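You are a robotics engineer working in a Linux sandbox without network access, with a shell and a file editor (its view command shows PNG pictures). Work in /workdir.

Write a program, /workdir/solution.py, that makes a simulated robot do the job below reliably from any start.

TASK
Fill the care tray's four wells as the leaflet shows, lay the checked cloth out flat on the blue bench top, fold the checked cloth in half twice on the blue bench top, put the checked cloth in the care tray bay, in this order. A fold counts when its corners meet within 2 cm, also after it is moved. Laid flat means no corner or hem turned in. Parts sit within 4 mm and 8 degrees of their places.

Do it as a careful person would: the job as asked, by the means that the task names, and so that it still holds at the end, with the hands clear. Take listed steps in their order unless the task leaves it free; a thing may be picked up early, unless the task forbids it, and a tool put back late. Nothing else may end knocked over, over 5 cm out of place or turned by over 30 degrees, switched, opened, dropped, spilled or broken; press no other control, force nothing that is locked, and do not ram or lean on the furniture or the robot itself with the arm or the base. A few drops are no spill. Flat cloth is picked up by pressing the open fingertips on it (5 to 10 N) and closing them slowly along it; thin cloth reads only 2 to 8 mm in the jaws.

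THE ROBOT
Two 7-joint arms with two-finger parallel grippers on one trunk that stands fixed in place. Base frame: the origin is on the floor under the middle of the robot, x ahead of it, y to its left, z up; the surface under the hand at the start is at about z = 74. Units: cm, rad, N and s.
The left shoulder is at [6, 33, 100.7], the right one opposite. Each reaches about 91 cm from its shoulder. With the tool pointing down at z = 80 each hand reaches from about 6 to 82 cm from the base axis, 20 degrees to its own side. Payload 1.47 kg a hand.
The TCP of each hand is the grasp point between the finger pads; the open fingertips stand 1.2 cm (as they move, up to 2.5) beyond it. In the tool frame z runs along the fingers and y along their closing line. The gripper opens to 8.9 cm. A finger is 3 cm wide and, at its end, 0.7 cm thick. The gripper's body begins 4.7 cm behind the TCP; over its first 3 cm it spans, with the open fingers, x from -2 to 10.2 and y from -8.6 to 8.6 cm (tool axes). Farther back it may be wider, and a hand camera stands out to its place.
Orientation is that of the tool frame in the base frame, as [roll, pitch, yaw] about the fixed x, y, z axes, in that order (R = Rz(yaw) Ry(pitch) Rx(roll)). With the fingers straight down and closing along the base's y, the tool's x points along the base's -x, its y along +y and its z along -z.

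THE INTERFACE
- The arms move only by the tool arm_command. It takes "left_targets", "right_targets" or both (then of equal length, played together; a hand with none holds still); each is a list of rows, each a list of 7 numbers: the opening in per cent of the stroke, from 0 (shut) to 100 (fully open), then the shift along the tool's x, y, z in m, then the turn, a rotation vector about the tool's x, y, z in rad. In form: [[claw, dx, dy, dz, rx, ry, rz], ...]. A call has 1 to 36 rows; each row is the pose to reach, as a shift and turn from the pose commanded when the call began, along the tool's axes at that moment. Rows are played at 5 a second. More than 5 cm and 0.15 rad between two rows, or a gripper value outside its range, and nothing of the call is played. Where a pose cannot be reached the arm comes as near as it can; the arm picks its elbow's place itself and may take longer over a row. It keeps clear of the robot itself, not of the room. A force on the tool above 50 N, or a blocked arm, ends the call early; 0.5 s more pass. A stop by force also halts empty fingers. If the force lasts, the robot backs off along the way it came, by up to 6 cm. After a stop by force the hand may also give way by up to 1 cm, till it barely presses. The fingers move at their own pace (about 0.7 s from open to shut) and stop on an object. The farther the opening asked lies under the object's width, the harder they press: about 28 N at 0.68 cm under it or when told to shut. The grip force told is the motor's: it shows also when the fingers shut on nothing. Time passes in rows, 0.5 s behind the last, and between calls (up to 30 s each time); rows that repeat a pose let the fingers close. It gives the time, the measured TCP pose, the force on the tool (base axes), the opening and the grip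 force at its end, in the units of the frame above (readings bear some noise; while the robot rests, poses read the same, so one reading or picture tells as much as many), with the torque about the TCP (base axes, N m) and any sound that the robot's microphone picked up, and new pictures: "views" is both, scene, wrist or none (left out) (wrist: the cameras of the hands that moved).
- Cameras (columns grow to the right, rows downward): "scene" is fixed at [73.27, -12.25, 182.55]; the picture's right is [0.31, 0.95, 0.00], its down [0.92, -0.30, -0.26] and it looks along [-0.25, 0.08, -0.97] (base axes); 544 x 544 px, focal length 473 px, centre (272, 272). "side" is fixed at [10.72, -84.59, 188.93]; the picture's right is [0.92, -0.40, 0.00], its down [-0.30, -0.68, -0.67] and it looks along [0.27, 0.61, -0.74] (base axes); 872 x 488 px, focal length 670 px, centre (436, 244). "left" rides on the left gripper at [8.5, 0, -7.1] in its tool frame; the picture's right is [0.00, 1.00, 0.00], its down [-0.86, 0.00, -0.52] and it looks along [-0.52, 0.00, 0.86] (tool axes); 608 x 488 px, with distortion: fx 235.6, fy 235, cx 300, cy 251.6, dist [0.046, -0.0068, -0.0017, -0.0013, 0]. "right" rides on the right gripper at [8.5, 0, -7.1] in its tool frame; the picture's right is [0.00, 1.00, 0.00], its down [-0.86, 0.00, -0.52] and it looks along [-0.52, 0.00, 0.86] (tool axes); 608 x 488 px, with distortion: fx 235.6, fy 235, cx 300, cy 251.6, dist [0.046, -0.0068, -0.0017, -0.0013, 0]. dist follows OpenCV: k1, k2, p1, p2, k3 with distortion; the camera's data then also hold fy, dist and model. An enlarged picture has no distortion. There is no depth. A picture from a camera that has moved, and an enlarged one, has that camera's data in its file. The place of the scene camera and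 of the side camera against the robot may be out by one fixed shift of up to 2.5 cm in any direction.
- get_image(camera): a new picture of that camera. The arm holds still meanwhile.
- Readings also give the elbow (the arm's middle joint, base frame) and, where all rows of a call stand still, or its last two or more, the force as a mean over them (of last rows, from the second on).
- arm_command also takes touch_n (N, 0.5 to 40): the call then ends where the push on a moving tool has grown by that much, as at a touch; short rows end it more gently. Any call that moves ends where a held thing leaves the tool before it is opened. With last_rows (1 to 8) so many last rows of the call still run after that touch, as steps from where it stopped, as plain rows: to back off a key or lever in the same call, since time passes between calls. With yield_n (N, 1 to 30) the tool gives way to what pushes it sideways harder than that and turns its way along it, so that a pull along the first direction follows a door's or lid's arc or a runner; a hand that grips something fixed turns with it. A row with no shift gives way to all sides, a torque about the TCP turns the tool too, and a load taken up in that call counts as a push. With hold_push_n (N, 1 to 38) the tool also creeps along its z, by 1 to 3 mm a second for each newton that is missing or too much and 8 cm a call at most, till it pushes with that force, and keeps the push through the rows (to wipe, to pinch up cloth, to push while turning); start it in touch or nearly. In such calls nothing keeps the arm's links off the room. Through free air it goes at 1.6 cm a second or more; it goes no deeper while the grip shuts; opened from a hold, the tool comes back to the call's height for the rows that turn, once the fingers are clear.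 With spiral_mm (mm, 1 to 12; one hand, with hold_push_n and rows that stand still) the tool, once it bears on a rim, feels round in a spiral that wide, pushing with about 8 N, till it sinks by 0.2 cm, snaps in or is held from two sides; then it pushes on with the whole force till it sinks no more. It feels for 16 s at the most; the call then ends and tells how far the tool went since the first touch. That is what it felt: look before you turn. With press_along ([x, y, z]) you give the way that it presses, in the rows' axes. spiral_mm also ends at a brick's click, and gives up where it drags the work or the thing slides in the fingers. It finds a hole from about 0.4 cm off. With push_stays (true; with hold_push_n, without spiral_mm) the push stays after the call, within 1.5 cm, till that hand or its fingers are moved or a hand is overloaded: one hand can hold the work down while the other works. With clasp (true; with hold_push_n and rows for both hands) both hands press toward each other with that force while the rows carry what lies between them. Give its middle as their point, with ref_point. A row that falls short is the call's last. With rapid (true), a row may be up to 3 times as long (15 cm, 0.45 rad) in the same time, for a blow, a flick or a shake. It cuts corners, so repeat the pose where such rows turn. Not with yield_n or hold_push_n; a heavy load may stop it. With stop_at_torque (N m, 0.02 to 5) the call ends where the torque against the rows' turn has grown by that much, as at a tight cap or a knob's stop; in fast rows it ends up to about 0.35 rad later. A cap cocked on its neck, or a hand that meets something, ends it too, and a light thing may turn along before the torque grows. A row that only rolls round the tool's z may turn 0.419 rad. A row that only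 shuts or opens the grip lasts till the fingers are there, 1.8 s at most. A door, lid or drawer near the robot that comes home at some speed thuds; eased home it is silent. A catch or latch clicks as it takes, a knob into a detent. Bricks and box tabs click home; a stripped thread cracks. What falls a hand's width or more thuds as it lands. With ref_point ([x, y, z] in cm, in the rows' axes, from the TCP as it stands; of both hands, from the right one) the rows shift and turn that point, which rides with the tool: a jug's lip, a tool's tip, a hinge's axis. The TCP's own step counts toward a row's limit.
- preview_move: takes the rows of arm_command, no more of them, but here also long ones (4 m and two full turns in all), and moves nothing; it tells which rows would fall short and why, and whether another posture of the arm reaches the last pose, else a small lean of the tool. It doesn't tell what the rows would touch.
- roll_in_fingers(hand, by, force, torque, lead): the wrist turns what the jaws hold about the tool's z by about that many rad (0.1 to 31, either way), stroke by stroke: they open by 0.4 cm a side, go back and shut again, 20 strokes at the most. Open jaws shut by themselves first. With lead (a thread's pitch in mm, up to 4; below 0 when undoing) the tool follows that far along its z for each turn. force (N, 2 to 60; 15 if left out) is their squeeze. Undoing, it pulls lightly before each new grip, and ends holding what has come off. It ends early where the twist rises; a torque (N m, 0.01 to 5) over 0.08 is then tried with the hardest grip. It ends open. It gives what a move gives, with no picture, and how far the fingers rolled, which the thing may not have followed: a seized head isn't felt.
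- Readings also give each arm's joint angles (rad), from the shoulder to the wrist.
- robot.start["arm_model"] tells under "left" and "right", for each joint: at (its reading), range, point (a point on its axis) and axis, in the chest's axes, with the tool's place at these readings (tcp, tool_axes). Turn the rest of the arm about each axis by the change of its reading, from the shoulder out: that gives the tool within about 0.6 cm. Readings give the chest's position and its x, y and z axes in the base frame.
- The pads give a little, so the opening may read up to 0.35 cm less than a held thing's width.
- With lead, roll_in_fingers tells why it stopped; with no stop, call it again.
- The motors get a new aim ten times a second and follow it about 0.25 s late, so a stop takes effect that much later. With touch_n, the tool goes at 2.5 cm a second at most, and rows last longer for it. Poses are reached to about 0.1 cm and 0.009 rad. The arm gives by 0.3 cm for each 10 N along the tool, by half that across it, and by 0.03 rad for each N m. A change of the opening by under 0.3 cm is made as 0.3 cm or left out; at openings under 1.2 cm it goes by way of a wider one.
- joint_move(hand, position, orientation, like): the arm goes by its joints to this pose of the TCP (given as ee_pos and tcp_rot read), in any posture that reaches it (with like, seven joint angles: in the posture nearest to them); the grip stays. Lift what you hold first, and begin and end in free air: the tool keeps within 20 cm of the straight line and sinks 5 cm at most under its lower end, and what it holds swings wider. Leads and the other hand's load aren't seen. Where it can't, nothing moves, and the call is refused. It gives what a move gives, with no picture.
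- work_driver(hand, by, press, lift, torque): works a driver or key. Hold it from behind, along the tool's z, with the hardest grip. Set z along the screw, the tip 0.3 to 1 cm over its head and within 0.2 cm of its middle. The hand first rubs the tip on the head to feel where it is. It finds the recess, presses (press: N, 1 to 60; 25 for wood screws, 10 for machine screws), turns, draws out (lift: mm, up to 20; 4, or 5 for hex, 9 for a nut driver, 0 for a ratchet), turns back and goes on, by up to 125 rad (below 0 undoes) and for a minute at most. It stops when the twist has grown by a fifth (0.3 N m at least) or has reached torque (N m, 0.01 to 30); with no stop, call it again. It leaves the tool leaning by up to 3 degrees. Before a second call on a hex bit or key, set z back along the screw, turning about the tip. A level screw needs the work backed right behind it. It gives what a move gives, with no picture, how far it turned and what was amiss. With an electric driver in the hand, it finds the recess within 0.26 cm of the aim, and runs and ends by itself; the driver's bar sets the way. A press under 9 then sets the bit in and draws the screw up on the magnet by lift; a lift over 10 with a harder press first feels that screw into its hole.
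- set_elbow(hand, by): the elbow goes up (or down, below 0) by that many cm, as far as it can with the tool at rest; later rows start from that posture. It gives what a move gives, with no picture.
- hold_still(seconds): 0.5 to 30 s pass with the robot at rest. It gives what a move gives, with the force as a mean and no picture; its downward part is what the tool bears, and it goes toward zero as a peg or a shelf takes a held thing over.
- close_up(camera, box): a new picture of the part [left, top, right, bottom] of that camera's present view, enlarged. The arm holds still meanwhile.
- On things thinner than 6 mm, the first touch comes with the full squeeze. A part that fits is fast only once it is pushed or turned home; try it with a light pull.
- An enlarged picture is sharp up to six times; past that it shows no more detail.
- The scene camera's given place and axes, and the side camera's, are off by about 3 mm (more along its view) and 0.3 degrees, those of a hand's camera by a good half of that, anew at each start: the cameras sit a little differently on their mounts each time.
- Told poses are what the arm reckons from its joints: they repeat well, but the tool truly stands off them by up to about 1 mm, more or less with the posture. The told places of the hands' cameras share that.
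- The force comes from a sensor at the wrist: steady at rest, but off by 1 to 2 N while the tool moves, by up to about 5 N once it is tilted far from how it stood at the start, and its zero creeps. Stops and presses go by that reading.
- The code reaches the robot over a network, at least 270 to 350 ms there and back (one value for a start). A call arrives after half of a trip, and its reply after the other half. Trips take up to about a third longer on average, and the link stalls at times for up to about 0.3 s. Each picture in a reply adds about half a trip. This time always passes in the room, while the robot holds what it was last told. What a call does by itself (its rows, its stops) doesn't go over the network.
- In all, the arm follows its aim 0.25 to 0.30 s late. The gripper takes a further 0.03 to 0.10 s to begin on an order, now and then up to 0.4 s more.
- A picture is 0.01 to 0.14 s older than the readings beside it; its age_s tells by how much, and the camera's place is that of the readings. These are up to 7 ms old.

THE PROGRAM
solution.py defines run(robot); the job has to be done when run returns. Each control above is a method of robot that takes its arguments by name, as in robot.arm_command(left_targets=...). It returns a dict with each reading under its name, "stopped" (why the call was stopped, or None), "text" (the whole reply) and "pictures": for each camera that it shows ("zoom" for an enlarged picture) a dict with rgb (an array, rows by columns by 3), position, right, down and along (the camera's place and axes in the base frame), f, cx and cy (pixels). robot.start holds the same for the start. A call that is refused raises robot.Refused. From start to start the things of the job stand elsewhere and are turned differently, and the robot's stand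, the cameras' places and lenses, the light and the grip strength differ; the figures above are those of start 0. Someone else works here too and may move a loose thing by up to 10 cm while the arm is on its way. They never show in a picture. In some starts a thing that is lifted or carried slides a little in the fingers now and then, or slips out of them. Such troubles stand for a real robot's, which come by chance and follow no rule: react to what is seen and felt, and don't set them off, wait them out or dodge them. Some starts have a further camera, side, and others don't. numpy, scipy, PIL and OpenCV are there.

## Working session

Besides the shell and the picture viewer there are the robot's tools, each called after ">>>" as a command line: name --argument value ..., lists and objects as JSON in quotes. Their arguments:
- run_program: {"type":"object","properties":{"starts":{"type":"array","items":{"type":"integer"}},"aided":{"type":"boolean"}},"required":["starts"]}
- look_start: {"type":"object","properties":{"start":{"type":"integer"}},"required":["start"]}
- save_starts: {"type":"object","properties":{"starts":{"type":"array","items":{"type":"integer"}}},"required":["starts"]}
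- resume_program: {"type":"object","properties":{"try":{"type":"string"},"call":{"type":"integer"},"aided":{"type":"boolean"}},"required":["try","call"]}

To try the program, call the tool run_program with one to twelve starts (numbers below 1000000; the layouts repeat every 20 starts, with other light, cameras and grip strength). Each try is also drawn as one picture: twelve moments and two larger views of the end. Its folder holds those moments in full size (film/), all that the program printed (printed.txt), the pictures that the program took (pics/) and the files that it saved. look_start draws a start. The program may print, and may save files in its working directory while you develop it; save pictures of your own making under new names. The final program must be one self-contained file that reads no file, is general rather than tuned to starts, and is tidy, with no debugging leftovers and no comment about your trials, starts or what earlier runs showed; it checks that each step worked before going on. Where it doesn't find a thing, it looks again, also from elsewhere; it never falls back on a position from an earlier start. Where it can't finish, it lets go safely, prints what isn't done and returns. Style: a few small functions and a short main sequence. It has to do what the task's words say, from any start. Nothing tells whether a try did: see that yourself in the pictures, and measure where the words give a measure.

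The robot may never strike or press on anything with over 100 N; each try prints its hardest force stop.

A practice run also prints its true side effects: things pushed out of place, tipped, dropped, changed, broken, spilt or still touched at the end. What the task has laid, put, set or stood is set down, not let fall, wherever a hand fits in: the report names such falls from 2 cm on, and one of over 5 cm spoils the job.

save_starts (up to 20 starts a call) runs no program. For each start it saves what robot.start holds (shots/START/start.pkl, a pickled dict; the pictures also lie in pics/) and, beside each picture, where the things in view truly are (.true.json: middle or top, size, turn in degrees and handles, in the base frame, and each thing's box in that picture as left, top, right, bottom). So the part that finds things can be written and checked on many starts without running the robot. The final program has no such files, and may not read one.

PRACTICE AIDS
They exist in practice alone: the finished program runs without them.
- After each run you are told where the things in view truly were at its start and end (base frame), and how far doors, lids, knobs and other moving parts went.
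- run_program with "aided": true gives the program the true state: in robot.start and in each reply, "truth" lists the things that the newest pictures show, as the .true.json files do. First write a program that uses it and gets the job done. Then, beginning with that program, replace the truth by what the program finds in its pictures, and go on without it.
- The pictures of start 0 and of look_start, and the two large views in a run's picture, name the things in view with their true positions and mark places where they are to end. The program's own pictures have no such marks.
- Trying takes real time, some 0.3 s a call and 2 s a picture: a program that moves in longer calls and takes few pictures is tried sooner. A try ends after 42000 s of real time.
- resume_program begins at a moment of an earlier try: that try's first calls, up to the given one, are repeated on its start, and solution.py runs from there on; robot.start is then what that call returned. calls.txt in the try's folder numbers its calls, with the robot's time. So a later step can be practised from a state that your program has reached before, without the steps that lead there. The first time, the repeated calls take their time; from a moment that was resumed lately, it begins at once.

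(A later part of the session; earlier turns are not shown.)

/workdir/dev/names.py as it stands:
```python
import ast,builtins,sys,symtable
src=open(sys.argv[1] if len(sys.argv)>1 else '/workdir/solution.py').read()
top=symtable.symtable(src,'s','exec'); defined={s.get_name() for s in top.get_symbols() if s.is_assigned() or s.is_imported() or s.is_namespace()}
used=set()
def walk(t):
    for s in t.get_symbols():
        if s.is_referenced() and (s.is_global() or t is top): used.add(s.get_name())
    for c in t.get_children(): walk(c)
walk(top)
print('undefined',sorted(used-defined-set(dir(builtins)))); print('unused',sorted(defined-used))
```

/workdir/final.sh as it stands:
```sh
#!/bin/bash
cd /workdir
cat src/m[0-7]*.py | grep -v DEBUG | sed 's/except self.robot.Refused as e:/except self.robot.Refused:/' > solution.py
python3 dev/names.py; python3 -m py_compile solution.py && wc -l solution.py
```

```bash
cd /workdir && cat src/m7_fold.py
```

```text
# ---------------------------------------------------------------- folding the cloth and putting it away

# The fingertips' course over the tray's left wall: how far to the left of the bay's middle, and how high.
INTO_THE_BAY = ((19, 7), (2, 7), (-4, 3.1), (-6.5, 1.9))
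ATTEMPTS = 7         # how often the cloth is spread and folded at most


def middle_lines(cloth):
    """The two lines that halve an oblong cloth, each by its ends, the shorter one first."""
    corners = cloth.oblong()[0]
    middles = (corners + np.roll(corners, 1, axis=0)) / 2
    return sorted((middles[::2], middles[1::2]), key=lambda ends: length(ends[0] - ends[1]))


def first_fold_plans(things, cloth):
    """The first fold is laid aslant, to leave both arms room at the short line of the second."""
    for (a, b), turn in product(middle_lines(cloth), (90, -90)):
        along = unit(b - a)
        pinches = (Pinch(xy, angle_of(along) + turn, 45) for xy in (a + 2 * along, b - 2 * along))
        yield from pair_plans(things, *pinches, FIRST_FOLD, (60, -60, 53, -53))


def second_fold_plans(things, cloth, crease_side):
    """The second fold is laid with its crease toward the robot."""
    hems, crease = sorted(middle_lines(cloth)[0], key=lambda xy: xy @ heading(crease_side))
    along = unit(crease - hems)
    for facing in angle_of(along) + np.array([90, -90]):
        pinches = Pinch(crease - 1.6 * along, facing, 55), Pinch(hems + 1.8 * along, facing, 55, 20 * along)
        yield from (plan for plan in pair_plans(things, *pinches, SECOND_FOLD, (15, 0, 30)) if heading(plan.direction)[0] < 0)


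def spread(rig, things):
    """Works on the cloth till it lies flat where it can be folded, and returns it."""
    spreader = Spreader()
    for _ in range(30):
        cloth = look_at_cloth(rig, things)
        if not spreader.smooth(rig, things, cloth):
            if cloth.lies_folded(0) and first_possible(rig, first_fold_plans(things, cloth)):
                return cloth
            spreader.lift(rig, things, cloth)
    raise Undone("the cloth does not lie flat")


def fold(rig, things, cloth, crease_side=None):
    """Lifts the cloth by its middle line, so that its halves hang together, and lays it down.
    Returns it and which way its new crease faces."""
    first = crease_side is None
    for _ in range(4):
        plan = first_possible(rig, first_fold_plans(things, cloth) if first else second_fold_plans(things, cloth, crease_side))
        if not plan:
            break
        done = relay(rig, things, plan)
        if DEBUG: say('FOLD%d' % (2 - first) + ('' if done else ' FAILED'), plan.direction); folded(rig, plan)
        cloth = look_at_cloth(rig, things)
        if done and cloth.lies_folded(1 if first else 2):
            return cloth, plan.direction
        if not cloth.lies_folded(0 if first else 1):
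            break
    raise Undone("the cloth is not folded")


def towing(course, ahead):
    """The spots that tow the folded cloth along a course of places and heights, the hand turning as the cloth does."""
    way, tail = [], course[0][:2] - 9 * ahead
    for a, b in zip(course, course[1:]):
        for point in np.linspace(a, b, int(length(b - a) / 2) + 2)[1:]:
            ahead = unit(point[:2] - tail)
            tail = point[:2] - 9 * ahead
            way.append(spot(point, point[2], angle_of(ahead) + 90, 0, -20 * ahead))
    return way


def tow(rig, things, cloth, crease_side):
    """Closes the right hand on the middle of the crease, with one finger beyond it, and draws the cloth over the wall
    into the bay, its layers lying on each other all the way. Returns which way the crease then faces."""
    crease, opposite = max((ends[::order] for ends in middle_lines(cloth) for order in (1, -1)),
                           key=lambda ends: ends[0] @ heading(crease_side))
    outward = unit(crease - opposite)
    crease = crease + outward * max((xy - crease) @ outward for xy in cloth.outline if abs(cross(xy - crease, outward)) < 2)
    bite, half = 3.1, 2.1
    grasp = reaching("right", spot(crease + (half - bite) * outward, 0.9, angle_of(outward) + 90, jaws(2 * half), -4 * outward), True)
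    course = [np.r_[crease - bite * outward, height] for height in (1, 4)]
    course += [np.r_[things.tray.place(BAY + (-0.3, aside)), height] for aside, height in INTO_THE_BAY]
    if not can_pinch(things, "right", grasp):
        raise Undone("the folded cloth cannot be taken")
    if rig.move({"right": [grasp + [0, 0, 15, 0, 0, 0, 0]]}) and pinch_up(rig, {"right": grasp}, 4, -half * outward, push=9):
        if not rig.move({"right": towing(course, outward)}, step=2.5):
            lower(rig, "right", 1.9)
        crease_side = rig.at("right")[3] - 90
        things.cloth = rig.at("right")[:2] - 6 * heading(crease_side)
        if DEBUG: info(rig, ['right'], 'stow'); say('TOW', rig.opening('right'))
    let_go(rig, ["right"], 30)
    return crease_side


def stow(rig, things, cloth, crease_side):
    """Takes the folded cloth to the bay. If the jaws do not get all its layers, these lie too loosely in each other."""
    for _ in range(3):
        park(rig, "left")
        survey(rig, things)
        crease_side = tow(rig, things, cloth, crease_side)
        before, cloth = cloth, look_at_cloth(rig, things)
        if DEBUG: say('FLAW %.2f' % cloth.corner_flaw(crease_side))
        if not cloth.lies_folded(2) or cloth.corner_flaw(crease_side) > 0.8:
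            break
        if things.tray.distance(cloth.outline, BAY, BAY_HALF).max() < 0.3:
            return
        if things.free_bench(cloth.outline).min() < -1 or length(cloth.centre - before.centre) < 2.5:
            break
    raise Undone("the cloth does not lie folded in the bay")


def put_cloth_away(rig, things):
    for attempt in range(ATTEMPTS):
        try:
            cloth = spread(rig, things)
            cloth, crease_side = fold(rig, things, cloth)
            cloth, crease_side = fold(rig, things, cloth, crease_side)
            if DEBUG: say('FLAW %.2f' % cloth.corner_flaw(crease_side))
            flaw = look_at_cloth(rig, things, beyond=16).corner_flaw(crease_side)
            if DEBUG: say('%.2f' % flaw, 'z', np.ptp(np.array(tr(rig)['own_corners'])[:, 2]).round(1))
            if flaw > 0.6 + 0.12 * attempt:
                raise Undone("the corners of the folded cloth do not meet")
            return stow(rig, things, cloth, crease_side)
        except Undone as undone:
            if DEBUG: say('UNDONE')
            if attempt == ATTEMPTS - 1:
                raise Trouble(undone)


# ---------------------------------------------------------------- the job

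def fill_tray(rig, things):
    for part in PARTS:
        if part not in things.placed:
            fill_well(rig, things, part)


def run(robot):
    rig, things = Rig(robot), Things()
    try:
        park(rig, "left")
        survey(rig, things)
        calibrate(rig, things)
        fill_tray(rig, things)
        if DEBUG: say('filled', _n[0], rig.now['t'])
        put_cloth_away(rig, things)
        things.placed = {part for part in PARTS if seated(rig, things, part)}
        if DEBUG: say('SEATED', len(things.placed))
        fill_tray(rig, things)
        print("Done: the wells are filled and the folded cloth lies in the bay.")
    except (Trouble, robot.Refused) as trouble:
        print("Not done:", trouble)
        if DEBUG: say('TROUBLE', trouble)
    for hand in HANDS:
        if rig.is_gripping(hand):
            lower(rig, hand, 1.5)
            let_go(rig, [hand], 80)
        park(rig, hand)
```

```bash
cd /workdir && cat src/m5_cloth.py src/m6_spread.py
```

```text
# ---------------------------------------------------------------- seeing the cloth

CLOTH = 33.4         # the length of a hem
CHECK = CLOTH / 12   # from one red check to the next
FIRST_CHECK = 0.85   # from two of the hems to the first red check; from the other two it is half a period more
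SCRAP = 0.05         # a patch under this share of the cloth is taken for something else
TRACE = 0.25         # between the points of an outline

# A place on a hem: the directions along the hem and into the cloth, the kinds (+1 or -1) of that hem and, at a
# corner, of the hem that runs inward, and how sure all this is.
Hold = namedtuple("Hold", "xy along inward kind side sure")


def cloth_mask(warm, green, light, glare, seen, on_tray, cell):
    """The cloth among the places seen. Its pale checks are told from worn paint by the edges round them."""
    seen = ndimage.binary_erosion(seen, iterations=3)
    unlike = warm - 0.15 * light - green
    bench = seen & (unlike < 0.08)
    if bench.any():
        unlike += np.where(glare, 4, 0.6) * np.maximum(light - np.percentile(light[bench], 97), 0) * (warm > 0.1)
    unlike_wood = np.minimum(0.87 - warm - 2.5 * green + 0.28 * np.minimum(light, 0), 0.8 * (light + warm / 2 - green / 3 + 1.35))
    unlike[on_tray] = np.minimum(unlike, unlike_wood)[on_tray]
    checked = seen & (disc_mean(seen & (green < -0.17) & (light > -2.2), 2.7, cell) > 0.005)
    marks = np.zeros(seen.shape, np.int32)
    marks[ndimage.binary_erosion(~checked | (unlike < 0.08), border_value=1)] = 1
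    marks[ndimage.binary_erosion(checked & (unlike > 0.33), iterations=2)] = 2
    tones = np.dstack([np.minimum(unlike, 0.45), 0.4 * light, 0 * light])
    cv2.watershed(np.clip(128 + 150 * tones, 0, 255).astype(np.uint8), marks)
    mask = largest(disc_mean(marks == 2, 0.3, cell) > 0.4)
    return ndimage.binary_fill_holes(disc_mean(disc_mean(mask, 1, cell) > 0.001, 1, cell) > 0.999)


class Cloth:
    """The cloth's outline and checks, as one picture shows them."""

    def __init__(self, view, places, tray, near_edge):
        height = 0.2 + BAY_FLOOR * (tray.distance(places) < 0)
        warm, green, light = (cv2.GaussianBlur(tint, (0, 0), 1) for tint in view.tints(places, height))
        colours = view.colours(places, height)
        seen = (colours.max(2) > 0) & (tray.distance(places, BLOCK, BLOCK_HALF) > 0) & (places[..., 0] > near_edge - 1.5)
        self.places, self.cell = places, cell_of(places)
        self.red = (warm / 4 - green).astype(np.float32)
        mask = cloth_mask(warm, green, light, colours[..., 1] > 246, seen, tray.distance(places) < 1.5, self.cell)
        self.depth = ndimage.distance_transform_edt(mask) * self.cell
        self.share = mask.sum() * (self.cell / CLOTH) ** 2
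        if self.share > SCRAP:
            self.centre = places[mask].mean(0)
            rim = max(cv2.findContours(mask.astype(np.uint8), cv2.RETR_EXTERNAL, cv2.CHAIN_APPROX_NONE)[0], key=len)
            rim = ndimage.gaussian_filter1d(places[rim[:, 0, 1], rim[:, 0, 0]], 2, axis=0, mode="wrap")
            run = np.r_[0, np.cumsum(np.linalg.norm(np.diff(rim, axis=0), axis=1))]
            self.outline = np.c_[tuple(np.interp(np.arange(0, run[-1], TRACE), run, values) for values in rim.T)]

    def inside(self, xy, depth):
        """The nearest place that lies so deep within the outline."""
        places = self.places[self.depth >= min(depth, self.depth.max())]
        return places[np.argmin(np.linalg.norm(places - xy, axis=1))]

    def stretch(self, index, start, end):
        """The outline from so many cm past one of its points to so many."""
        steps = np.round(np.linspace(start, end, round(abs(end - start) / TRACE) + 1) / TRACE).astype(int)
        return self.outline.take(index + steps, axis=0, mode="wrap")

    def checks(self, origin, along, inward, ahead, deep):
        """The redness at a grid of distances along and inward from a place."""
        cells = (origin + ahead[..., None] * along + deep[..., None] * inward - self.places[0, 0]) / self.cell
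        return cv2.remap(self.red, cells[..., ::-1].astype(np.float32), None, cv2.INTER_LINEAR)

    def hem_match(self, origin, along, inward, depth):
        """Near +1 or -1 if the checks lie as they do beside a hem of that kind, else near 0."""
        ahead, deep = np.meshgrid(0.2 + np.arange(0, 2, 1 / 16) * CHECK, 0.2 + np.arange(0, depth, 1 / 16) * CHECK)
        red = self.checks(origin, along, inward, ahead, deep)
        return float(np.mean(red * np.cos(2 * np.pi * (deep - FIRST_CHECK) / CHECK)) / (0.42 * red.std() + 0.002))

    def tips(self, span=3):
        """The outline's sharp points: their index and the angle there."""
        before, after = (np.roll(self.outline, round(way * span / TRACE), axis=0) - self.outline for way in (1, -1))
        angles = np.degrees(np.arctan2(cross(after, before), (after * before).sum(1))) % 360
        sharp = (angles == ndimage.minimum_filter1d(angles, round(span / TRACE), mode="wrap")) & (angles < 135)
        return [(index, angles[index]) for index in np.flatnonzero(sharp)]

    def corner(self, index):
        """The two holds at a sharp point of the outline, one for each of its hems."""
        (a, first), (b, second) = (line_through(self.stretch(index, way * 0.75, way * 4)) for way in (1, -1))
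        xy = self.outline[index]
        if cross(first, second) > 0.5:
            xy = a + first * cross(b - a, second) / cross(first, second)
        one, other = self.hem_match(xy, first, second, 2), self.hem_match(xy, second, first, 2)
        sure = min(abs(one), abs(other), 1) * ramp(abs(first @ second), 0.6, 0.25) * ramp(length(xy - self.outline[index]), 1.4, 0.7)
        return (Hold(xy, first, second, np.sign(one), np.sign(other), sure),
                Hold(xy, second, first, np.sign(other), np.sign(one), sure))

    def hem_end(self, index, way, kind):
        """Follows a hem from a corner. The farthest hold on it, and how far along that is."""
        found = None, 0
        for run in np.arange(4, CLOTH - 3):
            middle, along = line_through(self.stretch(index, way * (run - CHECK), way * (run + CHECK)))
            inward = turned(along, 90 * way)
            match = kind * self.hem_match(middle - CHECK * along, along, inward, 1)
            if match > 0.6:
                found = Hold(middle, -along, inward, kind, 0, min(match, 1)), run
            elif run > found[1] + 4:
                break
        return found

    def oblong(self):
        """The corners of the four straight sides that fit the outline, and how far each is from the cloth."""
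        box = cv2.boxPoints(cv2.minAreaRect(self.outline.astype(np.float32))).astype(float)
        sides = []
        for a, b in zip(box, np.roll(box, -1, axis=0)):
            share, off = (self.outline - a) @ (b - a) / length(b - a) ** 2, np.abs(cross(self.outline - a, unit(b - a)))
            near = (np.abs(share - 0.5) < 0.42) & (off < 2.5)
            sides.append(line_through(self.outline[near]) if near.sum() > 20 else (a, unit(b - a)))
        corners = np.array([a + u * cross(b - a, v) / cross(u, v) for (a, u), (b, v) in zip(sides[-1:] + sides, sides)])
        return corners, np.linalg.norm(self.outline[:, None] - corners, axis=2).min(0)

    def bluntness(self):
        """For each corner of the oblong: above 0 if the cloth is turned in there, so that it falls short and has no point."""
        corners, gaps = self.oblong()
        nearest = np.linalg.norm(self.outline[:, None] - corners, axis=2).argmin(0)
        points = [(self.stretch(index, -2, 2)[[0, -1]].mean(0) - self.outline[index]) @ unit(corners.mean(0) - corner)
                  for index, corner in zip(nearest, corners)]
        return gaps - points + 0.12

    def has_size(self, times, leeway=1.0):
        """Whether the outline is as long and as wide as that of the cloth folded in half so many times."""
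        corners, gaps = self.oblong()
        opposite = np.linalg.norm(corners - np.roll(corners, 1, axis=0), axis=1).reshape(2, 2)
        excess = opposite[:, np.argsort(opposite.sum(0))] - CLOTH / np.array([(1, 1), (2, 1), (2, 2)][times])
        if times == 0:
            return self.share > 0.97 and excess.min() > -1.1 and excess.mean(0).min() > -0.6 and gaps.max() < 4.2
        return (self.share * 2 ** times > 1 - 0.08 * leeway and -1.3 * leeway < excess.min()
                and excess.max() < (1.1 + 0.3 * times) * leeway and gaps.max() < 1.8 * leeway)

    def evenness(self):
        """How evenly the checks run on over the whole top layer, both ways; a pleat breaks their beat."""
        places, red = self.places[self.depth > 1.2], self.red[self.depth > 1.2]
        red = (red - red.mean()) / red.std()
        return min(max(abs(np.mean(red * np.exp(2j * np.pi * places @ heading(angle_of(side) + slant) / CHECK)))
                       for slant in range(-6, 7)) for side in np.diff(self.oblong()[0][:3], axis=0))

    def corner_flaw(self, crease_side):
        """How much the checks in the corners away from the crease differ from those one period farther in,
        as they do where the top layer falls short of the others or curls up."""
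        corners, flaws = self.oblong()[0], []
        ahead, deep = np.meshgrid(*[np.arange(0.5, 3, 0.1)] * 2)
        for i in np.argsort(corners @ heading(crease_side))[:2]:
            sides = unit(corners[i - 1] - corners[i]), unit(corners[i - 3] - corners[i])
            outer, inner = (self.checks(corners[i], *sides, ahead + shift, deep + shift) for shift in (0, CHECK))
            flaws.append(np.abs(outer - inner)[ahead + deep < 3.45].mean())
        return max(flaws) / self.red[self.depth > 1].std()

    def lies_folded(self, times):
        """Whether the cloth lies folded in half so many times; for none, whether it lies flat."""
        return self.has_size(times) and (self.bluntness().max() < 0 if times == 0 else times == 1 or self.evenness() > 0.31)


def cross(a, b):
    return a[..., 0] * b[..., 1] - a[..., 1] * b[..., 0]


def line_through(points):
    """The middle of some points, and the direction in which they run."""
    middle = points.mean(0)
    along = np.linalg.svd(points - middle)[2][0]
    return middle, along * np.sign(along @ (points[-1] - points[0]) + 1e-9)


# ---------------------------------------------------------------- lifting and laying the cloth

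PARKED = {"left": spot((30, 52), 25, 40, 45), "right": spot((38, -42), 25, -15, 45)}

# Where a hand pinches, which way from there is to lead when the cloth is laid, and the jaws' opening. A hand that takes
# the foot of a sloping ridge leans up the slope; as the ridge is levelled, it draws back and stays lower than the other.
Pinch = namedtuple("Pinch", "xy facing opening slope", defaults=[np.zeros(2)])

# A hand's way leads over the cloth, onto it, up, over to the laying's course, out to the full width and along it.
Plan = namedtuple("Plan", "merit ways middle direction laying")
OVER, ONTO, UP, HIGH, ACROSS, TAUT, READY = range(7)
RIDGE = 7.5          # how high a pinch is lifted straight up
PLY = 0.117          # what each thickness of cloth adds to the jaws' opening

# A manner of laying held cloth down. The course is that of the fingertips: how far ahead of the laid cloth's
# middle, how high, and how far the wrist leads. The cover is the bench that it takes: how far ahead and to each side.
# The pace is the way gone in one row, and the jaws let go by opening to so many per cent.
Laying = namedtuple("Laying", "course cover pace release")
BY_TIP = Laying(((-23, 47, 0), (-23, 45, 0), (22, 3, 0), (24, 0.6, 0)), ((-26, 8), (0, 17), (27, 3)), 2, 45)
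SPREADING = ((-23.5, 36, 0), (-23.5, 32, 0), (-10.5, 24, 0), (10.5, 4, 0), (13.5, 3, 0), (13.5, 0.4, 0))
BY_EDGE = Laying(SPREADING, ((-17, 15), (0, 22), (17, 17)), 2, 45)
BY_HEM = Laying(SPREADING, ((-22, 17), (0, 20), (17, 17)), 2, 45)
FIRST_FOLD = Laying(((-15, 20, 0), (-15, 17, 0), (-7, 12.5, 10), (4, 2.3, 25), (7, 1.3, 25)), ((-11, 17), (9, 17)), 2, 30)
SECOND_FOLD = Laying(((-15, 20, 15), (-15, 17, 15), (-7, 8, 20), (4, 2.2, 25), (8, 1.5, 25)), ((-15, 10), (10, 10)), 14, 30)


def park(rig, hand):
    if length(rig.at(hand)[:3] - PARKED[hand][:3]) > 3:
        rise(rig, hand, 18)
        rig.swing(hand, PARKED[hand]) or rig.move({hand: [PARKED[hand]]})


def look_at_cloth(rig, things, beyond=0):
    """The cloth as seen from above, or from so much farther out. The search begins where it is expected."""
    for centre in (things.cloth, *CLOTH_LOOKOUTS):
        for _ in range(3):
            hand, other = HANDS[::-1] if length(centre - SHOULDER["right"][:2]) < 78 else HANDS
            park(rig, other)
            rise(rig, hand, 18)
            outward, tilt = bearing(hand, centre), np.clip(length(centre - SHOULDER[hand][:2]) - 12, 15, 31)
            rig.swing(hand, vantage(centre + (beyond + 0.8 * (20 - tilt)) * heading(outward), 35, outward, 100, tilt))
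            view = snapshot(rig, hand, centre, 32)
            things.note_bench(view, centre)
            cloth = Cloth(view, grid(centre, 32, 0.1), things.tray, things.near_edge)
            if cloth.share <= SCRAP:
                break
            things.cloth = cloth.centre
            if length(cloth.centre - centre) < 7:
                if DEBUG: show(rig, cloth, things)
                return cloth
            centre = cloth.centre
    raise Trouble("the cloth is not to be seen")


def winding(hand, way):
    """How far the wrist winds up along a way whose yaws run on without a jump."""
    turns = np.array([s[3] - bearing(hand, s) for s in way])
    return np.abs(turns - turns[0] + wrap(turns[0])).max()


def room_along(things, hand, way):
    return min(things.room(hand_points(reaching(hand, s))) for s in way)


def best_way_round(things, hand, way, liking, settled=None):
    """The half turn, if any, that keeps a wrist from its stop and gives the hand most room, as far as its way is settled."""
    def merit(turn):
        turned_way = way + [0, 0, 0, turn, 0, 0, 0]
        room = room_along(things, hand, turned_way[:settled])
        return min(room - 1, 0, (160 - winding(hand, turned_way)) / 4) - liking * turn / 180 - winding(hand, turned_way) / 1000

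    turn = max((0, 180), key=merit)
    return turn, merit(turn)


def home_of(things):
    """The middle of the part of the bench where both hands work best."""
    return np.array([max(48, things.near_edge + 20), max(things.tray.centre[1] + 42, 4)])


def best_middle(things, laying, courses, direction):
    """Where to lay the cloth for the most room and reach to spare, and a merit for that place."""
    home = home_of(things)
    middles = grid(home, 18, 1.5).reshape(-1, 2)
    cover = turned([(ahead, way * side) for ahead, side in laying.cover for way in (-1, 1)], direction)
    margins = [things.free_bench(middles[:, None] + cover).min(1) - 1]
    for hand, course in courses.items():
        for s in [*course[1:], *np.linspace(course[-3], course[-1], 4)[1:3]]:
            leaning = s.copy()
< truncated lines 259-345 >
...p, s[5:])
                   for grip in [s[4]] * 5 + list(np.arange(s[4] - 7, 14, -7)) + [0] * 4] for hand, s in spots.items()}


def unpinch(rig, spots, drift=(0, 0)):
    """Opens the fingers while they press on the cloth, which smooths their pleats out again."""
    rig.play({hand: path[:2:-1] for hand, path in closing(rig, spots, drift).items()}, hold_push_n=4)
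    rig.move({hand: [rig.shifted(hand, up=4)] for hand in spots}, step=2)


def pinch_up(rig, spots, plies=1, drift=(0, 0), push=6):
    """Presses the open fingertips on the cloth and closes them along it. True if each hand then holds enough."""
    if not rig.move({hand: [s + [0, 0, 3, 0, 0, 0, 0]] for hand, s in spots.items()}):
        return False
    rig.move({hand: [s] for hand, s in spots.items()}, step=0.5, touch_n=5)
    rig.play(closing(rig, spots, drift), hold_push_n=push)
    rig.move({hand: [rig.shifted(hand, up=0.3)] for hand in spots}, rest=2)
    if DEBUG: info(rig, spots, 'pinch')
    if holding(rig, spots, plies):
        return True
    unpinch(rig, spots, drift)
    return False


def pinch_doubled(rig, spots):
    """Pinches a doubled cloth at its crease and lifts that. Both layers then rise in a ridge that runs to the open side,
    between the fingers of the other hand, which close on it. A ridge that they do not get is smoothed out again."""
    (first, crease), (second, hems) = spots.items()
    if not (rig.move({hand: [s + [0, 0, 6, 0, 0, 0, 0]] for hand, s in spots.items()})
            and pinch_up(rig, {first: crease}, plies=3)):
        return False
    shutting = [spot(hems[:2], 1.2, hems[3], grip, hems[5:]) for grip in (hems[4], 30, 0, 0, 0)]
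    for heights in ((3, RIDGE), (RIDGE, RIDGE + 1.5)):
        lifting = [spot(crease[:2], height, crease[3], 0, crease[5:]) for height in heights]
        if rig.move({first: lifting, second: shutting[:1] * 2}, step=1.2) and holding(rig, [first]):
            rig.play({second: shutting})
            if DEBUG: info(rig, spots, 'doubled')
            if holding(rig, [second], plies=4) and not holding(rig, [second], plies=9):
                return True
    rig.move({hand: [spot(s[:2], 0.5, s[3], 0, s[5:])] for hand, s in spots.items()}, step=0.5, touch_n=5)
    unpinch(rig, spots)
    return False


def lower(rig, hand, height):
    rig.move({hand: [rig.shifted(hand, up=height - rig.at(hand)[2])]}, step=0.5, touch_n=5)


def let_go(rig, hands, opening=45):
    rig.move({hand: [rig.shifted(hand, grip=opening)] for hand in hands}, rest=1)
    rig.move({hand: [rig.shifted(hand, -8 * rig.pose(hand)[1][:2, 2], 8)] for hand in hands}, step=2)


def put_down(rig, ways):
    """Lays whatever still hangs from the hands on the bench, along the rest of their ways if they can."""
    if any(holding(rig, [hand]) for hand in ways):
        stage = READY if rig.at(next(iter(ways)))[2] > 15 else -2
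        if not any(rig.move({hand: way[first:] for hand, way in ways.items()}, step=2) for first in (stage, -2)):
            for hand in ways:
                lower(rig, hand, 1.5)
    let_go(rig, ways)


def relay(rig, things, plan):
    """Pinches the cloth, lifts it and lays it down. True if all went as planned."""
    ways = plan.ways

    def follow(first, last, **options):
        return rig.move({hand: way[first:last] for hand, way in ways.items()}, **options) and holding(rig, ways)

    follow(OVER, ONTO)
    take = pinch_doubled if plan.laying is SECOND_FOLD else pinch_up
    if not take(rig, {hand: way[ONTO] for hand, way in ways.items()}):
        let_go(rig, ways)
        return False
    things.cloth = plan.middle
    done = follow(UP, TAUT, step=2.5)
    if done and all(length(way[TAUT] - way[ACROSS]) > 0.2 for way in ways.values()):
        if not follow(TAUT, READY, step=0.4, touch_n=4):
            for hand, way in ways.items():
                way[TAUT:, :2] += rig.at(hand)[:2] - way[TAUT, :2] + 0.7 * unit(way[ACROSS, :2] - way[TAUT, :2])
    done = done and follow(READY, READY + 1, step=3, rest=3)
    if DEBUG: cc(rig, 'hang'); info(rig, ways)
    done = done and follow(READY + 1, None, step=plan.laying.pace, rest=1, rapid=plan.laying.pace > 5)
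    if done:
        let_go(rig, ways, plan.laying.release)
    else:
        put_down(rig, ways)
    return done


# ---------------------------------------------------------------- spreading the cloth

SQUARE_ON = (0, 15, -15, 30, -30)
MENDS = 2            # how often a tucked corner is worked on before the cloth is turned over

# Two holds on one hem, and the length of hem between them.
Hem = namedtuple("Hem", "merit a b run")


def hems_of(cloth):
    """The hems that run between two corners, or from one corner as far as they can be followed."""
    corners = [(index, cloth.corner(index)) for index, _ in cloth.tips()]
    corners = [(index, holds) for index, holds in corners if holds[0].sure > 0.55]
    for a, b in combinations([hold for _, holds in corners for hold in holds], 2):
        join = unit(b.xy - a.xy)
        fit = min(a.along @ join, -b.along @ join)
        if a.kind == b.kind and a.side != b.side and fit > 0 and 20 < length(b.xy - a.xy) < CLOTH + 1.5:
            same_face = cross(a.along, a.inward) * cross(b.along, b.inward) < 0
            yield Hem(1 + a.sure + b.sure + fit - 2 * (not same_face), a, b, CLOTH - 0.2)
    for index, holds in corners:
        for way, hold in zip((1, -1), holds):
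            end, run = cloth.hem_end(index, way, hold.kind)
            if end and length(end.xy - hold.xy) > 17:
                yield Hem(hold.sure + run / CLOTH, hold, end, run)


def hem_plans(things, cloth, hem, turn_over=False):
    """Plans to lift the cloth by a hem. Where corners may lie on each other, a deeper pinch takes the upper one."""
    inset = 5 if hem.b.side and cloth.share < 0.58 else 1.7
    pinches = (Pinch(hold.xy + 3.2 * hold.inward + inset * abs(hold.side) * hold.along,
                     angle_of(hold.inward if turn_over else -hold.inward), 45) for hold in (hem.a, hem.b))
    return pair_plans(things, *pinches, BY_HEM, SQUARE_ON, hem.merit, hem.run - inset * (1 + abs(hem.b.side)))


def edge_plans(things, cloth):
    """Plans to lift the cloth by the ends of a long side of its outline, so that all other folds fall open."""
    hull = cv2.approxPolyDP(cv2.convexHull(cloth.outline.astype(np.float32)), 2, True)[:, 0]
    for a, b in zip(hull, np.roll(hull, 1, axis=0)):
        ends = [cloth.inside(end, 2.5) for end in (a, b)]
        span, outward = length(ends[0] - ends[1]), angle_of(ends[0] - ends[1]) + 90
        outward += 180 * (heading(outward) @ (a + b - 2 * cloth.centre) < 0)
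        if 16 < span < 40:
            yield from pair_plans(things, *(Pinch(end, outward, 45) for end in ends), BY_EDGE, SQUARE_ON[:3],
                                  -abs(span - 27) / 5, min(span + 10, 38))


def tip_pinches(cloth, inset):
    """Places to lift the cloth by one hand, the best first: true corners, other sharp points, its middle."""
    pinches = [(-9, Pinch(cloth.inside(cloth.centre, 4), facing, 50)) for facing in (0, 90)]
    for index, angle in cloth.tips():
        xy, sure = cloth.outline[index], cloth.corner(index)[0].sure
        inward = unit(cloth.stretch(index, -4, 4).mean(0) - xy)
        pinches.append((2 * ramp(sure, 0.5, 0.9) - angle / 100 - 0.02 * xy[0], Pinch(xy + inset * inward, angle_of(-inward), 50)))
    return [pinch for _, pinch in sorted(pinches, key=lambda pair: -pair[0])]


def tip_plans(things, cloth, layered):
    """Plans to lift the cloth by one hand. Where layers end together, a deeper pinch takes the upper one."""
    for pinch in tip_pinches(cloth, 5.5 if layered else 3.3):
        yield chain(*(plans(things, {hand: pinch}, BY_TIP, pinch.facing, (90, 70, 110, 270, 250, 290)) for hand in HANDS))


def wipe(rig, things, ends, outward, distance):
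    """Strokes two corners outward and draws the cloth their way, which pulls its curls and pleats flat.
    The stroke is as long as there is room for. False if there is none."""
    ends = ends[np.argsort(-ends[:, 1])]
    wider = 0.4 + np.clip((CLOTH - length(ends[0] - ends[1])) / 2 - 0.2, 0, 2)
    for stroke in np.arange(distance, 1, -1):
        ways = {}
        for hand, corner, other in zip(HANDS, ends, ends[::-1]):
            along = unit(other - corner)
            way = np.array([spot(corner - back * outward + aside * along, height, angle_of(-along), 0) for back, aside, height
                            in ((3.5, 3.5, 14), (3.5, 3.5, 0.7), (1.2, 1.5, 0.5), (1.2 - stroke, 1.5 - wider, 0.5))])
            way[:, 3] += best_way_round(things, hand, way, 0.4)[0]
            ways[hand] = way
        if (things.free_bench(ends + (stroke - 1.2) * outward).min() > -0.5 and hands_clear(rig.paths(ways, 4, 12))
                and all(room_along(things, hand, way) > 0.3 for hand, way in ways.items())):
            break
    else:
        return False
    if rig.move({hand: way[:2] for hand, way in ways.items()}):
        rig.move({hand: way[2:3] for hand, way in ways.items()}, step=0.7)
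        rig.play({hand: [reaching(hand, way[2] + share * (way[3] - way[2]))
                         for share in (0, 0, 0, 0.15, 0.3, 0.5, 0.7, 0.85, 1, 1)] for hand, way in ways.items()}, hold_push_n=4)
        if DEBUG: info(rig, ways, 'wipe'); say('WIPE', stroke)
    rig.move({hand: [rig.shifted(hand, up=8)] for hand in ways}, step=3)
    return True


def mending_ways(things, hand, corner, inward, gap):
    """Ways to lift a corner by its diagonal, set it down farther out and stroke it back in, each with another bite."""
    deep = 2 * max(gap - 1.3, 0)
    for bite, slant in ((4.6, 0), (5.3, 15), (4.2, -20)):
        way = np.array([spot(corner + (bite + deep - out) * inward, height, angle_of(-inward) + slant, grip) for out, height, grip in (
            (0, 14, 45), (0, 0.5, 45), (0, 2.5 + deep, 0), (1.5 + deep, 2.5 + deep, 0), (1.5, 0.3, 0), (-0.3, 0.3, 45))])
        way[:, 3] += best_way_round(things, hand, way, 0)[0]
        way[1:] = [reaching(hand, s, level=True) for s in way[1:]]
        if all(can_pinch(things, hand, s) for s in way[1:]):
            yield way


def mend(rig, things, corner, inward, gap):
    """Rolls out the tip of a corner that is tucked under by a gap. False if there is no room for that."""
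    hand, other = sorted(HANDS, key=lambda hand: length(corner - SHOULDER[hand][:2] - 30 * heading(0)))
    ways = list(mending_ways(things, hand, corner, inward, gap))
    if not ways:
        return False
    park(rig, other)
    for way, push in zip(ways, (6, 9, 9)):
        if rig.move({hand: way[:1]}) and pinch_up(rig, {hand: way[1]}, push=push):
            rig.move({hand: way[2:5]}, step=1)
            unpinch(rig, {hand: way[5]}, -1.8 * inward)
            break
    let_go(rig, [hand])
    return True


class Spreader:
    """Opens the cloth out step by step, and remembers what the last steps did."""

    def __init__(self):
        self.wipes, self.missed, self.held = [], [], []
        self.widest, self.stuck, self.mends = 0, 0, 0

    def is_new(self, plan):
        """False for a plan that pinches where pinches have just failed, or where the cloth was last held in vain.
        A fold that stayed in a wide open cloth also stays when that is held by the opposite side."""
        pinches = [way[ONTO, :2] for way in plan.ways.values()]
        if self.stuck and self.widest > 0.65 and len(pinches) == len(self.held) == 2:
            if abs(unit(np.subtract(*pinches)) @ unit(np.subtract(*self.held))) > 0.7:
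                return False
        tried = [(places, 3) for places in self.missed] + [(self.held, 10)] * (self.stuck > 0 or len(self.held) == 1)
        return not any(spatial.distance.cdist(pinches, places).min(1).max() < reach
                       for places, reach in tried if len(places) == len(pinches))

    def smooth(self, rig, things, cloth):
        """Wipes or mends a cloth that is nearly flat. False if neither is due."""
        corners, gaps = cloth.oblong()
        while self.wipes and cloth.share > 0.86:
            direction, distance = self.wipes.pop(0)
            ends = np.argsort(corners @ heading(direction))[2:]
            if gaps[ends].max() > 2.6:
                break
            if wipe(rig, things, corners[ends], unit(corners[ends].mean(0) - corners.mean(0)), distance):
                return True
        self.wipes = []
        worst = np.argmax(cloth.bluntness())
        inward = unit(corners.mean(0) - corners[worst])
        if (self.mends < MENDS and cloth.has_size(0) and not cloth.lies_folded(0)
                and mend(rig, things, corners[worst], inward, gaps[worst])):
            if DEBUG: say('MEND', gaps[worst].round(1))
            away = 180 * (inward[0] < 0)
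            self.mends, self.wipes = self.mends + 1, [(away, 4), (away + 180, 2)]
            return True
        return False

    def choices(self, things, cloth, turn_over):
        """Groups of plans, the best first: by two hands while that opens the cloth wider, else by one."""
        hems = sorted(hems_of(cloth), key=lambda hem: -hem.merit)
        if turn_over:
            tuck = cloth.oblong()[0][np.argmax(cloth.bluntness())]
            yield from (hem_plans(things, cloth, hem, turn_over) for hem in hems
                        if min(length(hem.a.xy - tuck), length(hem.b.xy - tuck)) > 10)
        if self.stuck < 3:
            yield from (hem_plans(things, cloth, hem) for hem in hems)
            yield edge_plans(things, cloth)
        yield from tip_plans(things, cloth, layered=len(self.held) == 1 or cloth.has_size(2, leeway=3))

    def lift(self, rig, things, cloth):
        """Lifts the cloth and lays it down once; upside down if a small tuck will not come out."""
        if not self.missed:
            self.stuck = 0 if cloth.share > self.widest + 0.04 else self.stuck + 1
            self.widest = max(self.widest, cloth.share)
        turn_over = cloth.share > 0.93 and (self.stuck > 0 or self.mends == MENDS)
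        if turn_over:
            self.widest, self.stuck = 0, 0
        for choices in self.choices(things, cloth, turn_over):
            plan = first_possible(rig, filter(self.is_new, choices))
            if plan:
                done = relay(rig, things, plan)
                if DEBUG: say(('TIP' if len(plan.ways) == 1 else ('FLIP' if turn_over else 'HEM') if plan.laying is BY_HEM else 'EDGE') + ('' if done else ' FAILED'), plan.direction)
                self.widest, self.mends = self.widest * (plan.laying is not BY_TIP), 0
                if done:
                    self.wipes = [(plan.direction + 180, 6), (plan.direction, 2)] * (plan.laying is not BY_TIP)
                    self.held = [way[-1, :2] for way in plan.ways.values()]
                self.missed = [] if done else self.missed[-2:] + [[way[ONTO, :2] for way in plan.ways.values()]]
                return
        if DEBUG: say('NOPLAN')
        self.missed, self.held, self.stuck = [], [], 0
        survey(rig, things)
```

```bash
cd /workdir && cat src/m0_head.py src/m1_motion.py src/m2_view.py
```

```text
"""Fill the care tray, spread the checked cloth, fold it twice and lay it in the tray's bay.

Lengths are in cm, angles in degrees, heights are counted from the bench top.
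"""
from collections import namedtuple
from itertools import chain, combinations, islice, product

import cv2
import numpy as np
from scipy import ndimage, optimize, spatial
from scipy.spatial.transform import Rotation

DEBUG = True
BENCH_Z = 74.0
HANDS = ("left", "right")
SIDE = {"left": 1, "right": -1}
SHOULDER = {"left": np.array([6.0, 33.0, 100.7]), "right": np.array([6.0, -33.0, 100.7])}
FINGERTIP = 2.5      # how far the fingertips stand beyond the TCP
STROKE = 8.88        # the jaws' full opening
LENS = np.array([8.5, 0, -7.0])      # a hand's camera in the tool frame, and its axes
LENS_AXES = np.array([[0, 1, 0], [-0.856, 0, -0.517], [-0.517, 0, 0.856]])

TRAY = np.array([14.6, 11.55])       # half its length and width
RIM, WELL_FLOOR, BAY_FLOOR = 2.8, 1.4, 0.6
BAY, BAY_HALF = np.array([-3.05, 0]), 10.75      # in the tray's frame, like the wells and the block they are in
BLOCK, BLOCK_HALF = np.array([11.2, 0]), np.array([3.4, 11.55])

# The parts in the leaflet's order. Body is the height of the widest stretch, hold that of the fingertips
# in a grasp; rounds are the circles (height, radius) that show from above, the uppermost first.
Part = namedtuple("Part", "name radius height body hold rounds well")
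PARTS = (Part("flax oil bottle", 1.8, 9.9, 6.2, 3.6, ((9.8, 1.05), (6.0, 1.8)), (10.9, 8.25)),
         Part("wax tin", 2.5, 3.4, 3.4, 1.5, ((3.3, 2.47), (3.4, 1.9)), (10.9, 2.7)),
         Part("scouring salt jar", 1.95, 7.0, 7.0, 3.0, ((6.9, 1.9),), (10.9, -2.95)),
         Part("pot brush", 2.2, 7.1, 3.5, 1.6, ((6.5, 1.63), (3.5, 2.2)), (10.9, -8.15)))
BOTTLE, TIN, JAR, BRUSH = PARTS
PLAY = 0.1                           # between a part and the wall of its well


class Trouble(Exception):
    """A step cannot be finished."""


class Undone(Exception):
    """The cloth has to be spread out again."""


# ---------------------------------------------------------------- geometry

def heading(angle):
    return np.array([np.cos(np.radians(angle)), np.sin(np.radians(angle))])


def angle_of(v):
    return float(np.degrees(np.arctan2(v[1], v[0])))


def wrap(angle, period=360):
    return (angle + period / 2) % period - period / 2


def length(v):
    return float(np.linalg.norm(v))


def unit(v):
    return np.asarray(v, float) / max(length(v), 1e-9)


def turned(points, angle):
    """Points in the plane, turned about the origin."""
    return np.asarray(points, float) @ np.array([heading(angle), heading(angle + 90)])


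def bearing(hand, xy):
    """The direction in which a place lies from a hand's shoulder."""
    return angle_of(np.asarray(xy[:2]) - SHOULDER[hand][:2])


def spot(xy, height, yaw, grip, lean=(0, 0)):
    """A hand's pose: where its fingertips are, which way its camera side faces,
    its opening in per cent, and by how much its fingers lean toward x and y."""
    return np.array([xy[0], xy[1], height, yaw, grip, lean[0], lean[1]], float)


def tool_pose(s):
    """The TCP's position and axes at a spot."""
    upright = Rotation.from_euler("xyz", [180, 0, s[3]], degrees=True)
    axes = (Rotation.from_rotvec([s[6], -s[5], 0], degrees=True) * upright).as_matrix()
    return np.array([s[0], s[1], BENCH_Z + s[2]]) - FINGERTIP * axes[:, 2], axes


def reach_left(hand, s, shifts=np.zeros((1, 2))):
    """How much of the arm's reach is to spare at a spot, for each of some shifts of it."""
    position, axes = tool_pose(s)
    arm = position + np.c_[shifts, np.zeros(len(shifts))] - 24.7 * axes[:, 2] - SHOULDER[hand]
    sideways = arm - np.outer(arm @ axes[:, 2], axes[:, 2])
    return 62.5 - np.linalg.norm(arm - 7.6 * sideways / np.linalg.norm(sideways, axis=1, keepdims=True), axis=1)


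def reaching(hand, s, level=False):
    """The spot with its fingers leaning outward as far as the arm's reach needs; if level, both tips stay at one height."""
    s, outward = s.copy(), heading(bearing(hand, s))
    if level:
        outward = heading(s[3]) * np.sign(heading(s[3]) @ outward)
    for _ in range(20 if level else 50):
        if reach_left(hand, s)[0] > 0:
            break
        s[5:] += outward
    return s


def posture(model, chest, position, axes):
    """Joint angles that reach a pose with the elbow up."""
    points = np.array(model["point"]) + chest
    joints = np.array(model["axis"])
    aim = np.radians(angle_of(position - points[0]))
    turn = wrap(np.arctan2(axes[1, 0], axes[0, 0]) - aim, 2 * np.pi)
    low, high = np.array(model["range"]).T + [[0.05], [-0.05]]

    def miss(q):
        tcp = np.array(model["tcp"]) + chest
        tool = np.array(model["tool_axes"]).T
        for i in reversed(range(7)):
            step = Rotation.from_rotvec(joints[i] * (q[i] - model["at"][i])).as_matrix()
            tcp, tool = points[i] + step @ (tcp - points[i]), step @ tool
        return np.r_[(tcp - position) / 30, Rotation.from_matrix(tool @ axes.T).as_rotvec(), 0.02 * q[2]]

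    guess = np.array([aim, 0, 0, 1.6, 0, 1.5, -turn]) * [joints[0, 2], 1, 1, 1, 1, 1, joints[0, 2]]
    return optimize.least_squares(miss, np.clip(guess, low, high), bounds=(low, high)).x


# ---------------------------------------------------------------- moving

class Rig:
    """The robot with its newest readings."""

    def __init__(self, robot):
        self.robot = robot
        self.now = robot.start
        self.lens_error = {h: np.zeros(3) for h in HANDS}
        self.grip = {h: round(100 * min(1, self.opening(h) / STROKE)) * (self.opening(h) > 1.2) for h in HANDS}

    def call(self, control, **arguments):
        reply = getattr(self.robot, control)(**arguments)
        if "left_ee_pos" in reply:
            self.now = reply
        return reply

    def opening(self, hand):
        return self.now[hand + "_opening"]

    def is_gripping(self, hand):
        return self.now[hand + "_finger_force"] > 2 and self.opening(hand) > 0.08

    def pose(self, hand):
        axes = Rotation.from_euler("xyz", self.now[hand + "_tcp_rot"]).as_matrix()
        return np.array(self.now[hand + "_ee_pos"], float), axes

    def at(self, hand):
        """The hand's present spot; its yaw tells how far the wrist is wound up."""
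        position, axes = self.pose(hand)
        tip = position + FINGERTIP * axes[:, 2]
        lean = unit(axes[:2, 2]) * np.degrees(np.arccos(np.clip(-axes[2, 2], -1, 1)))
        yaw = angle_of(Rotation.from_rotvec([-lean[1], lean[0], 0], degrees=True).apply(axes[:, 0]))
        wound = bearing(hand, tip) + SIDE[hand] * np.degrees(self.now[hand + "_joint angles"][6])
        return spot(tip, tip[2] - BENCH_Z, wound + wrap(yaw - wound), self.grip[hand], lean)

    def shifted(self, hand, by=(0, 0), up=0, grip=None):
        s = self.at(hand)
        s[:3] += [by[0], by[1], up]
        s[4] = s[4] if grip is None else grip
        return s

    def rows(self, paths):
        """Paths of spots as the robot takes them: as shifts and turns from where each hand is."""
        rows = {}
        for hand, path in paths.items():
            origin, frame = self.pose(hand)
            rows[hand + "_targets"] = [
                [float(grip), *(frame.T @ (position - origin) / 100).tolist(),
                 *Rotation.from_matrix(frame.T @ axes).as_rotvec().tolist()]
                for grip, position, axes in ((s[4], *tool_pose(s)) for s in path)]
        return rows

    def play(self, paths, **options):
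        """Plays one spot a row. True if every hand got to its last one."""
        for first in range(0, len(next(iter(paths.values()))), 36):
            piece = {hand: path[first:first + 36] for hand, path in paths.items()}
            self.grip.update({hand: path[-1][4] for hand, path in piece.items()})
            if self.call("arm_command", **self.rows(piece), **options)["stopped"]:
                return False
            if "hold_push_n" not in options and any(
                    length(self.pose(hand)[0] - tool_pose(path[-1])[0]) > 0.8 for hand, path in piece.items()):
                return False
        return True

    def paths(self, ways, step, turn):
        """Fills in between each hand's spots, keeping the hands in step with each other."""
        last = {hand: self.at(hand) for hand in ways}
        paths = {hand: [] for hand in ways}
        for targets in zip(*ways.values()):
            goal = {hand: reaching(hand, s) for hand, s in zip(ways, targets)}
            count = 1
            for hand, s in goal.items():
                s[3] = bearing(hand, s) + wrap(s[3] - bearing(hand, s))
                change = s - last[hand]
                count = max(count, length(change[:3]) / step, (abs(change[3]) + length(change[5:])) / turn)
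            shares = np.linspace(0, 1, int(np.ceil(count)) + 1)[1:]
            for hand, s in goal.items():
                paths[hand] += [last[hand] + share * (s - last[hand]) for share in shares]
            last = goal
        return paths

    def move(self, ways, step=4.0, rest=0, **options):
        """Takes each hand through its list of spots."""
        return self.play({hand: path + path[-1:] * rest for hand, path in self.paths(ways, step, 7.5).items()}, **options)

    def can_move(self, ways):
        try:
            reply = self.call("preview_move", **self.rows(self.paths(ways, 40, 60)))
        except self.robot.Refused as e:
            if DEBUG: print('   preview refused', str(e)[:150])
            return False
        if DEBUG: print('   preview', reply['text'][:260].replace('\n', ' '))
        return not any("short" in name for name in reply)

    def swing(self, hand, s):
        """Takes a hand to a spot by its joints, which also brings the elbow back up."""
        position, axes = tool_pose(reaching(hand, s))
        like = posture(self.robot.start["arm_model"][hand], np.array(self.now["chest position"]), position, axes)
        try:
            self.call("joint_move", hand=hand, position=position.tolist(), like=like.tolist(),
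                      orientation=Rotation.from_matrix(axes).as_euler("xyz").tolist())
        except self.robot.Refused:
            return False
        return self.grip[hand] == s[4] or self.move({hand: [s]})


# ---------------------------------------------------------------- looking

def tints(rgb):
    red, green, blue = np.moveaxis(np.log(rgb + 6), -1, 0)
    return np.stack([red - blue, green - (red + blue) / 2, (red + green + blue) / 3], axis=-1)


def ramp(values, low, high):
    """Rises from 0 at low to 1 at high."""
    return np.clip((values - low) / (high - low), 0, 1)


class View:
    """An enlarged picture together with its camera."""

    def __init__(self, picture, shift=(0, 0, 0)):
        self.rgb = picture["rgb"].astype(np.float32)
        self.eye = np.array(picture["position"]) - [0, 0, BENCH_Z] + shift
        self.axes = np.array([picture[name] for name in ("right", "down", "along")])
        self.focus, self.middle = picture["f"], np.array([picture["cx"], picture["cy"]])
        seen = tints(self.rgb[::4, ::4]).reshape(-1, 3)
        plain = (np.abs(seen[:, 1]) < 0.09) & (seen[:, 2] > 3.3)
        blue = seen[plain & (seen[:, 0] < np.clip(np.median(seen[:, 0]) + 0.08, -0.03, 0.2))]
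        self.bench = np.median(blue if len(blue) else seen, axis=0)

    def colours(self, xy, height):
        """The colours seen at a grid of places; black where the picture ends."""
        points = np.concatenate([xy, np.broadcast_to(height, xy.shape[:2])[..., None]], axis=2)
        local = (points - self.eye) @ self.axes.T
        pixels = self.middle + self.focus * local[..., :2] / np.maximum(local[..., 2:], 1e-3) - 0.5
        return cv2.remap(self.rgb, pixels.astype(np.float32), None, cv2.INTER_LINEAR)

    def tints(self, xy, height):
        """Warmth, greenness and lightness at a grid of places, each against the bench's."""
        return np.moveaxis(tints(self.colours(xy, height)) - self.bench, 2, 0)


def grid(centre, reach, cell):
    """A square grid of places round a centre: rows run along x, columns along y."""
    line = cell * np.arange(-round(reach / cell), round(reach / cell) + 1)
    return np.stack(np.meshgrid(line, line, indexing="ij"), axis=2) + centre


def cell_of(places):
    return places[1, 0, 0] - places[0, 0, 0]


def snapshot(rig, hand, centre, reach, height=0):
    """An enlarged picture of a round patch, from where the hand is."""
    position, axes = rig.pose(hand)
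    rim = np.array([[*(centre + reach * heading(a)), BENCH_Z + height] for a in range(0, 360, 15)])
    local = ((rim - position) @ axes - LENS) @ LENS_AXES.T
    lens = rig.robot.start["pictures"][hand]
    pixels = [lens["cx"], lens["cy"]] + lens["f"] * local[:, :2] / np.maximum(local[:, 2:], 1)
    size = np.array(lens["rgb"].shape[1::-1])
    box = np.r_[np.clip(pixels.min(0), 0, size - 40), np.clip(pixels.max(0), 40, size)]
    picture = rig.call("close_up", camera=hand, box=box.astype(int).tolist())["pictures"]["zoom"]
    return View(picture, axes @ rig.lens_error[hand])


def vantage(xy, height, yaw, grip, tilt=0):
    """The spot that puts a hand's camera straight over a place; a tilt turns it to face down."""
    s = spot(xy, height, yaw, grip, tilt * heading(yaw))
    position, axes = tool_pose(s)
    s[:2] += xy - (position + axes @ LENS)[:2]
    return s


def circle(radius, centre=(0, 0)):
    """An outline as rows of a point and the normal there."""
    return np.array([[*(centre + radius * heading(a)), *heading(a)] for a in np.arange(0, 360, 1.0)])


def oblong(half, centre=(0, 0)):
    return np.array([[*(centre + half * (n + along * n[::-1])), *n] for n in np.array([[1, 0], [0, 1], [-1, 0], [0, -1]])
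                     for along in np.linspace(-1, 1, 250)])


def edge_match(view, outline, height, places, turn=0):
    """For each place of a grid, the share of an outline, laid round it, that runs along edges in the picture."""
    outline = turned(outline.reshape(-1, 2), turn).reshape(-1, 4)
    cell = cell_of(places)
    margin = int(np.abs(outline[:, :2]).max() / cell) + 4
    wider = grid(places.mean((0, 1)), (len(places) // 2 + margin) * cell, cell)
    tones = np.log(cv2.GaussianBlur(view.colours(wider, height), (0, 0), 1) + 6)
    tones += 1.5 * (tones - tones.mean(2, keepdims=True))
    gx, gy = np.gradient(tones, axis=(0, 1))
    tensor = np.stack([gx * gx, gx * gy, gy * gy]).mean(3)
    tensor /= tensor[0] + tensor[2] + 0.04 ** 2
    nx, ny = outline[:, 2:].T
    rows, columns = np.round(outline[:, :2].T / cell).astype(int) + margin
    score = 0
    for layer, weights in zip(tensor, (nx * nx - ny * ny, 4 * nx * ny, ny * ny - nx * nx)):
        kernel = np.zeros((2 * margin + 1,) * 2, np.float32)
        np.add.at(kernel, (rows, columns), weights / len(outline))
        score = score + cv2.matchTemplate(layer, kernel, cv2.TM_CCORR)
    return score


def peak(score, places):
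    """The best place, as the middle of the top of the score's highest hill, and its score."""
    best = np.unravel_index(np.argmax(score), score.shape)
    hills = ndimage.label(score >= score[best] - 0.1 * abs(score[best]))[0]
    return places[hills == hills[best]].mean(0), float(score[best])
```

```bash
cd /workdir && ./final.sh && grep -c DEBUG solution.py; rm -rf src_108 && cp -r src src_108 && grep -n "open(\|import \|print(" solution.py
```

```text
undefined []
unused ['HIGH', 'run']
1569 solution.py
0
5:from collections import namedtuple
6:from itertools import chain, combinations, islice, product
8:import cv2
9:import numpy as np
10:from scipy import ndimage, optimize, spatial
11:from scipy.spatial.transform import Rotation
1562:        print("Done: the wells are filled and the folded cloth lies in the bay.")
1564:        print("Not done:", trouble)
```

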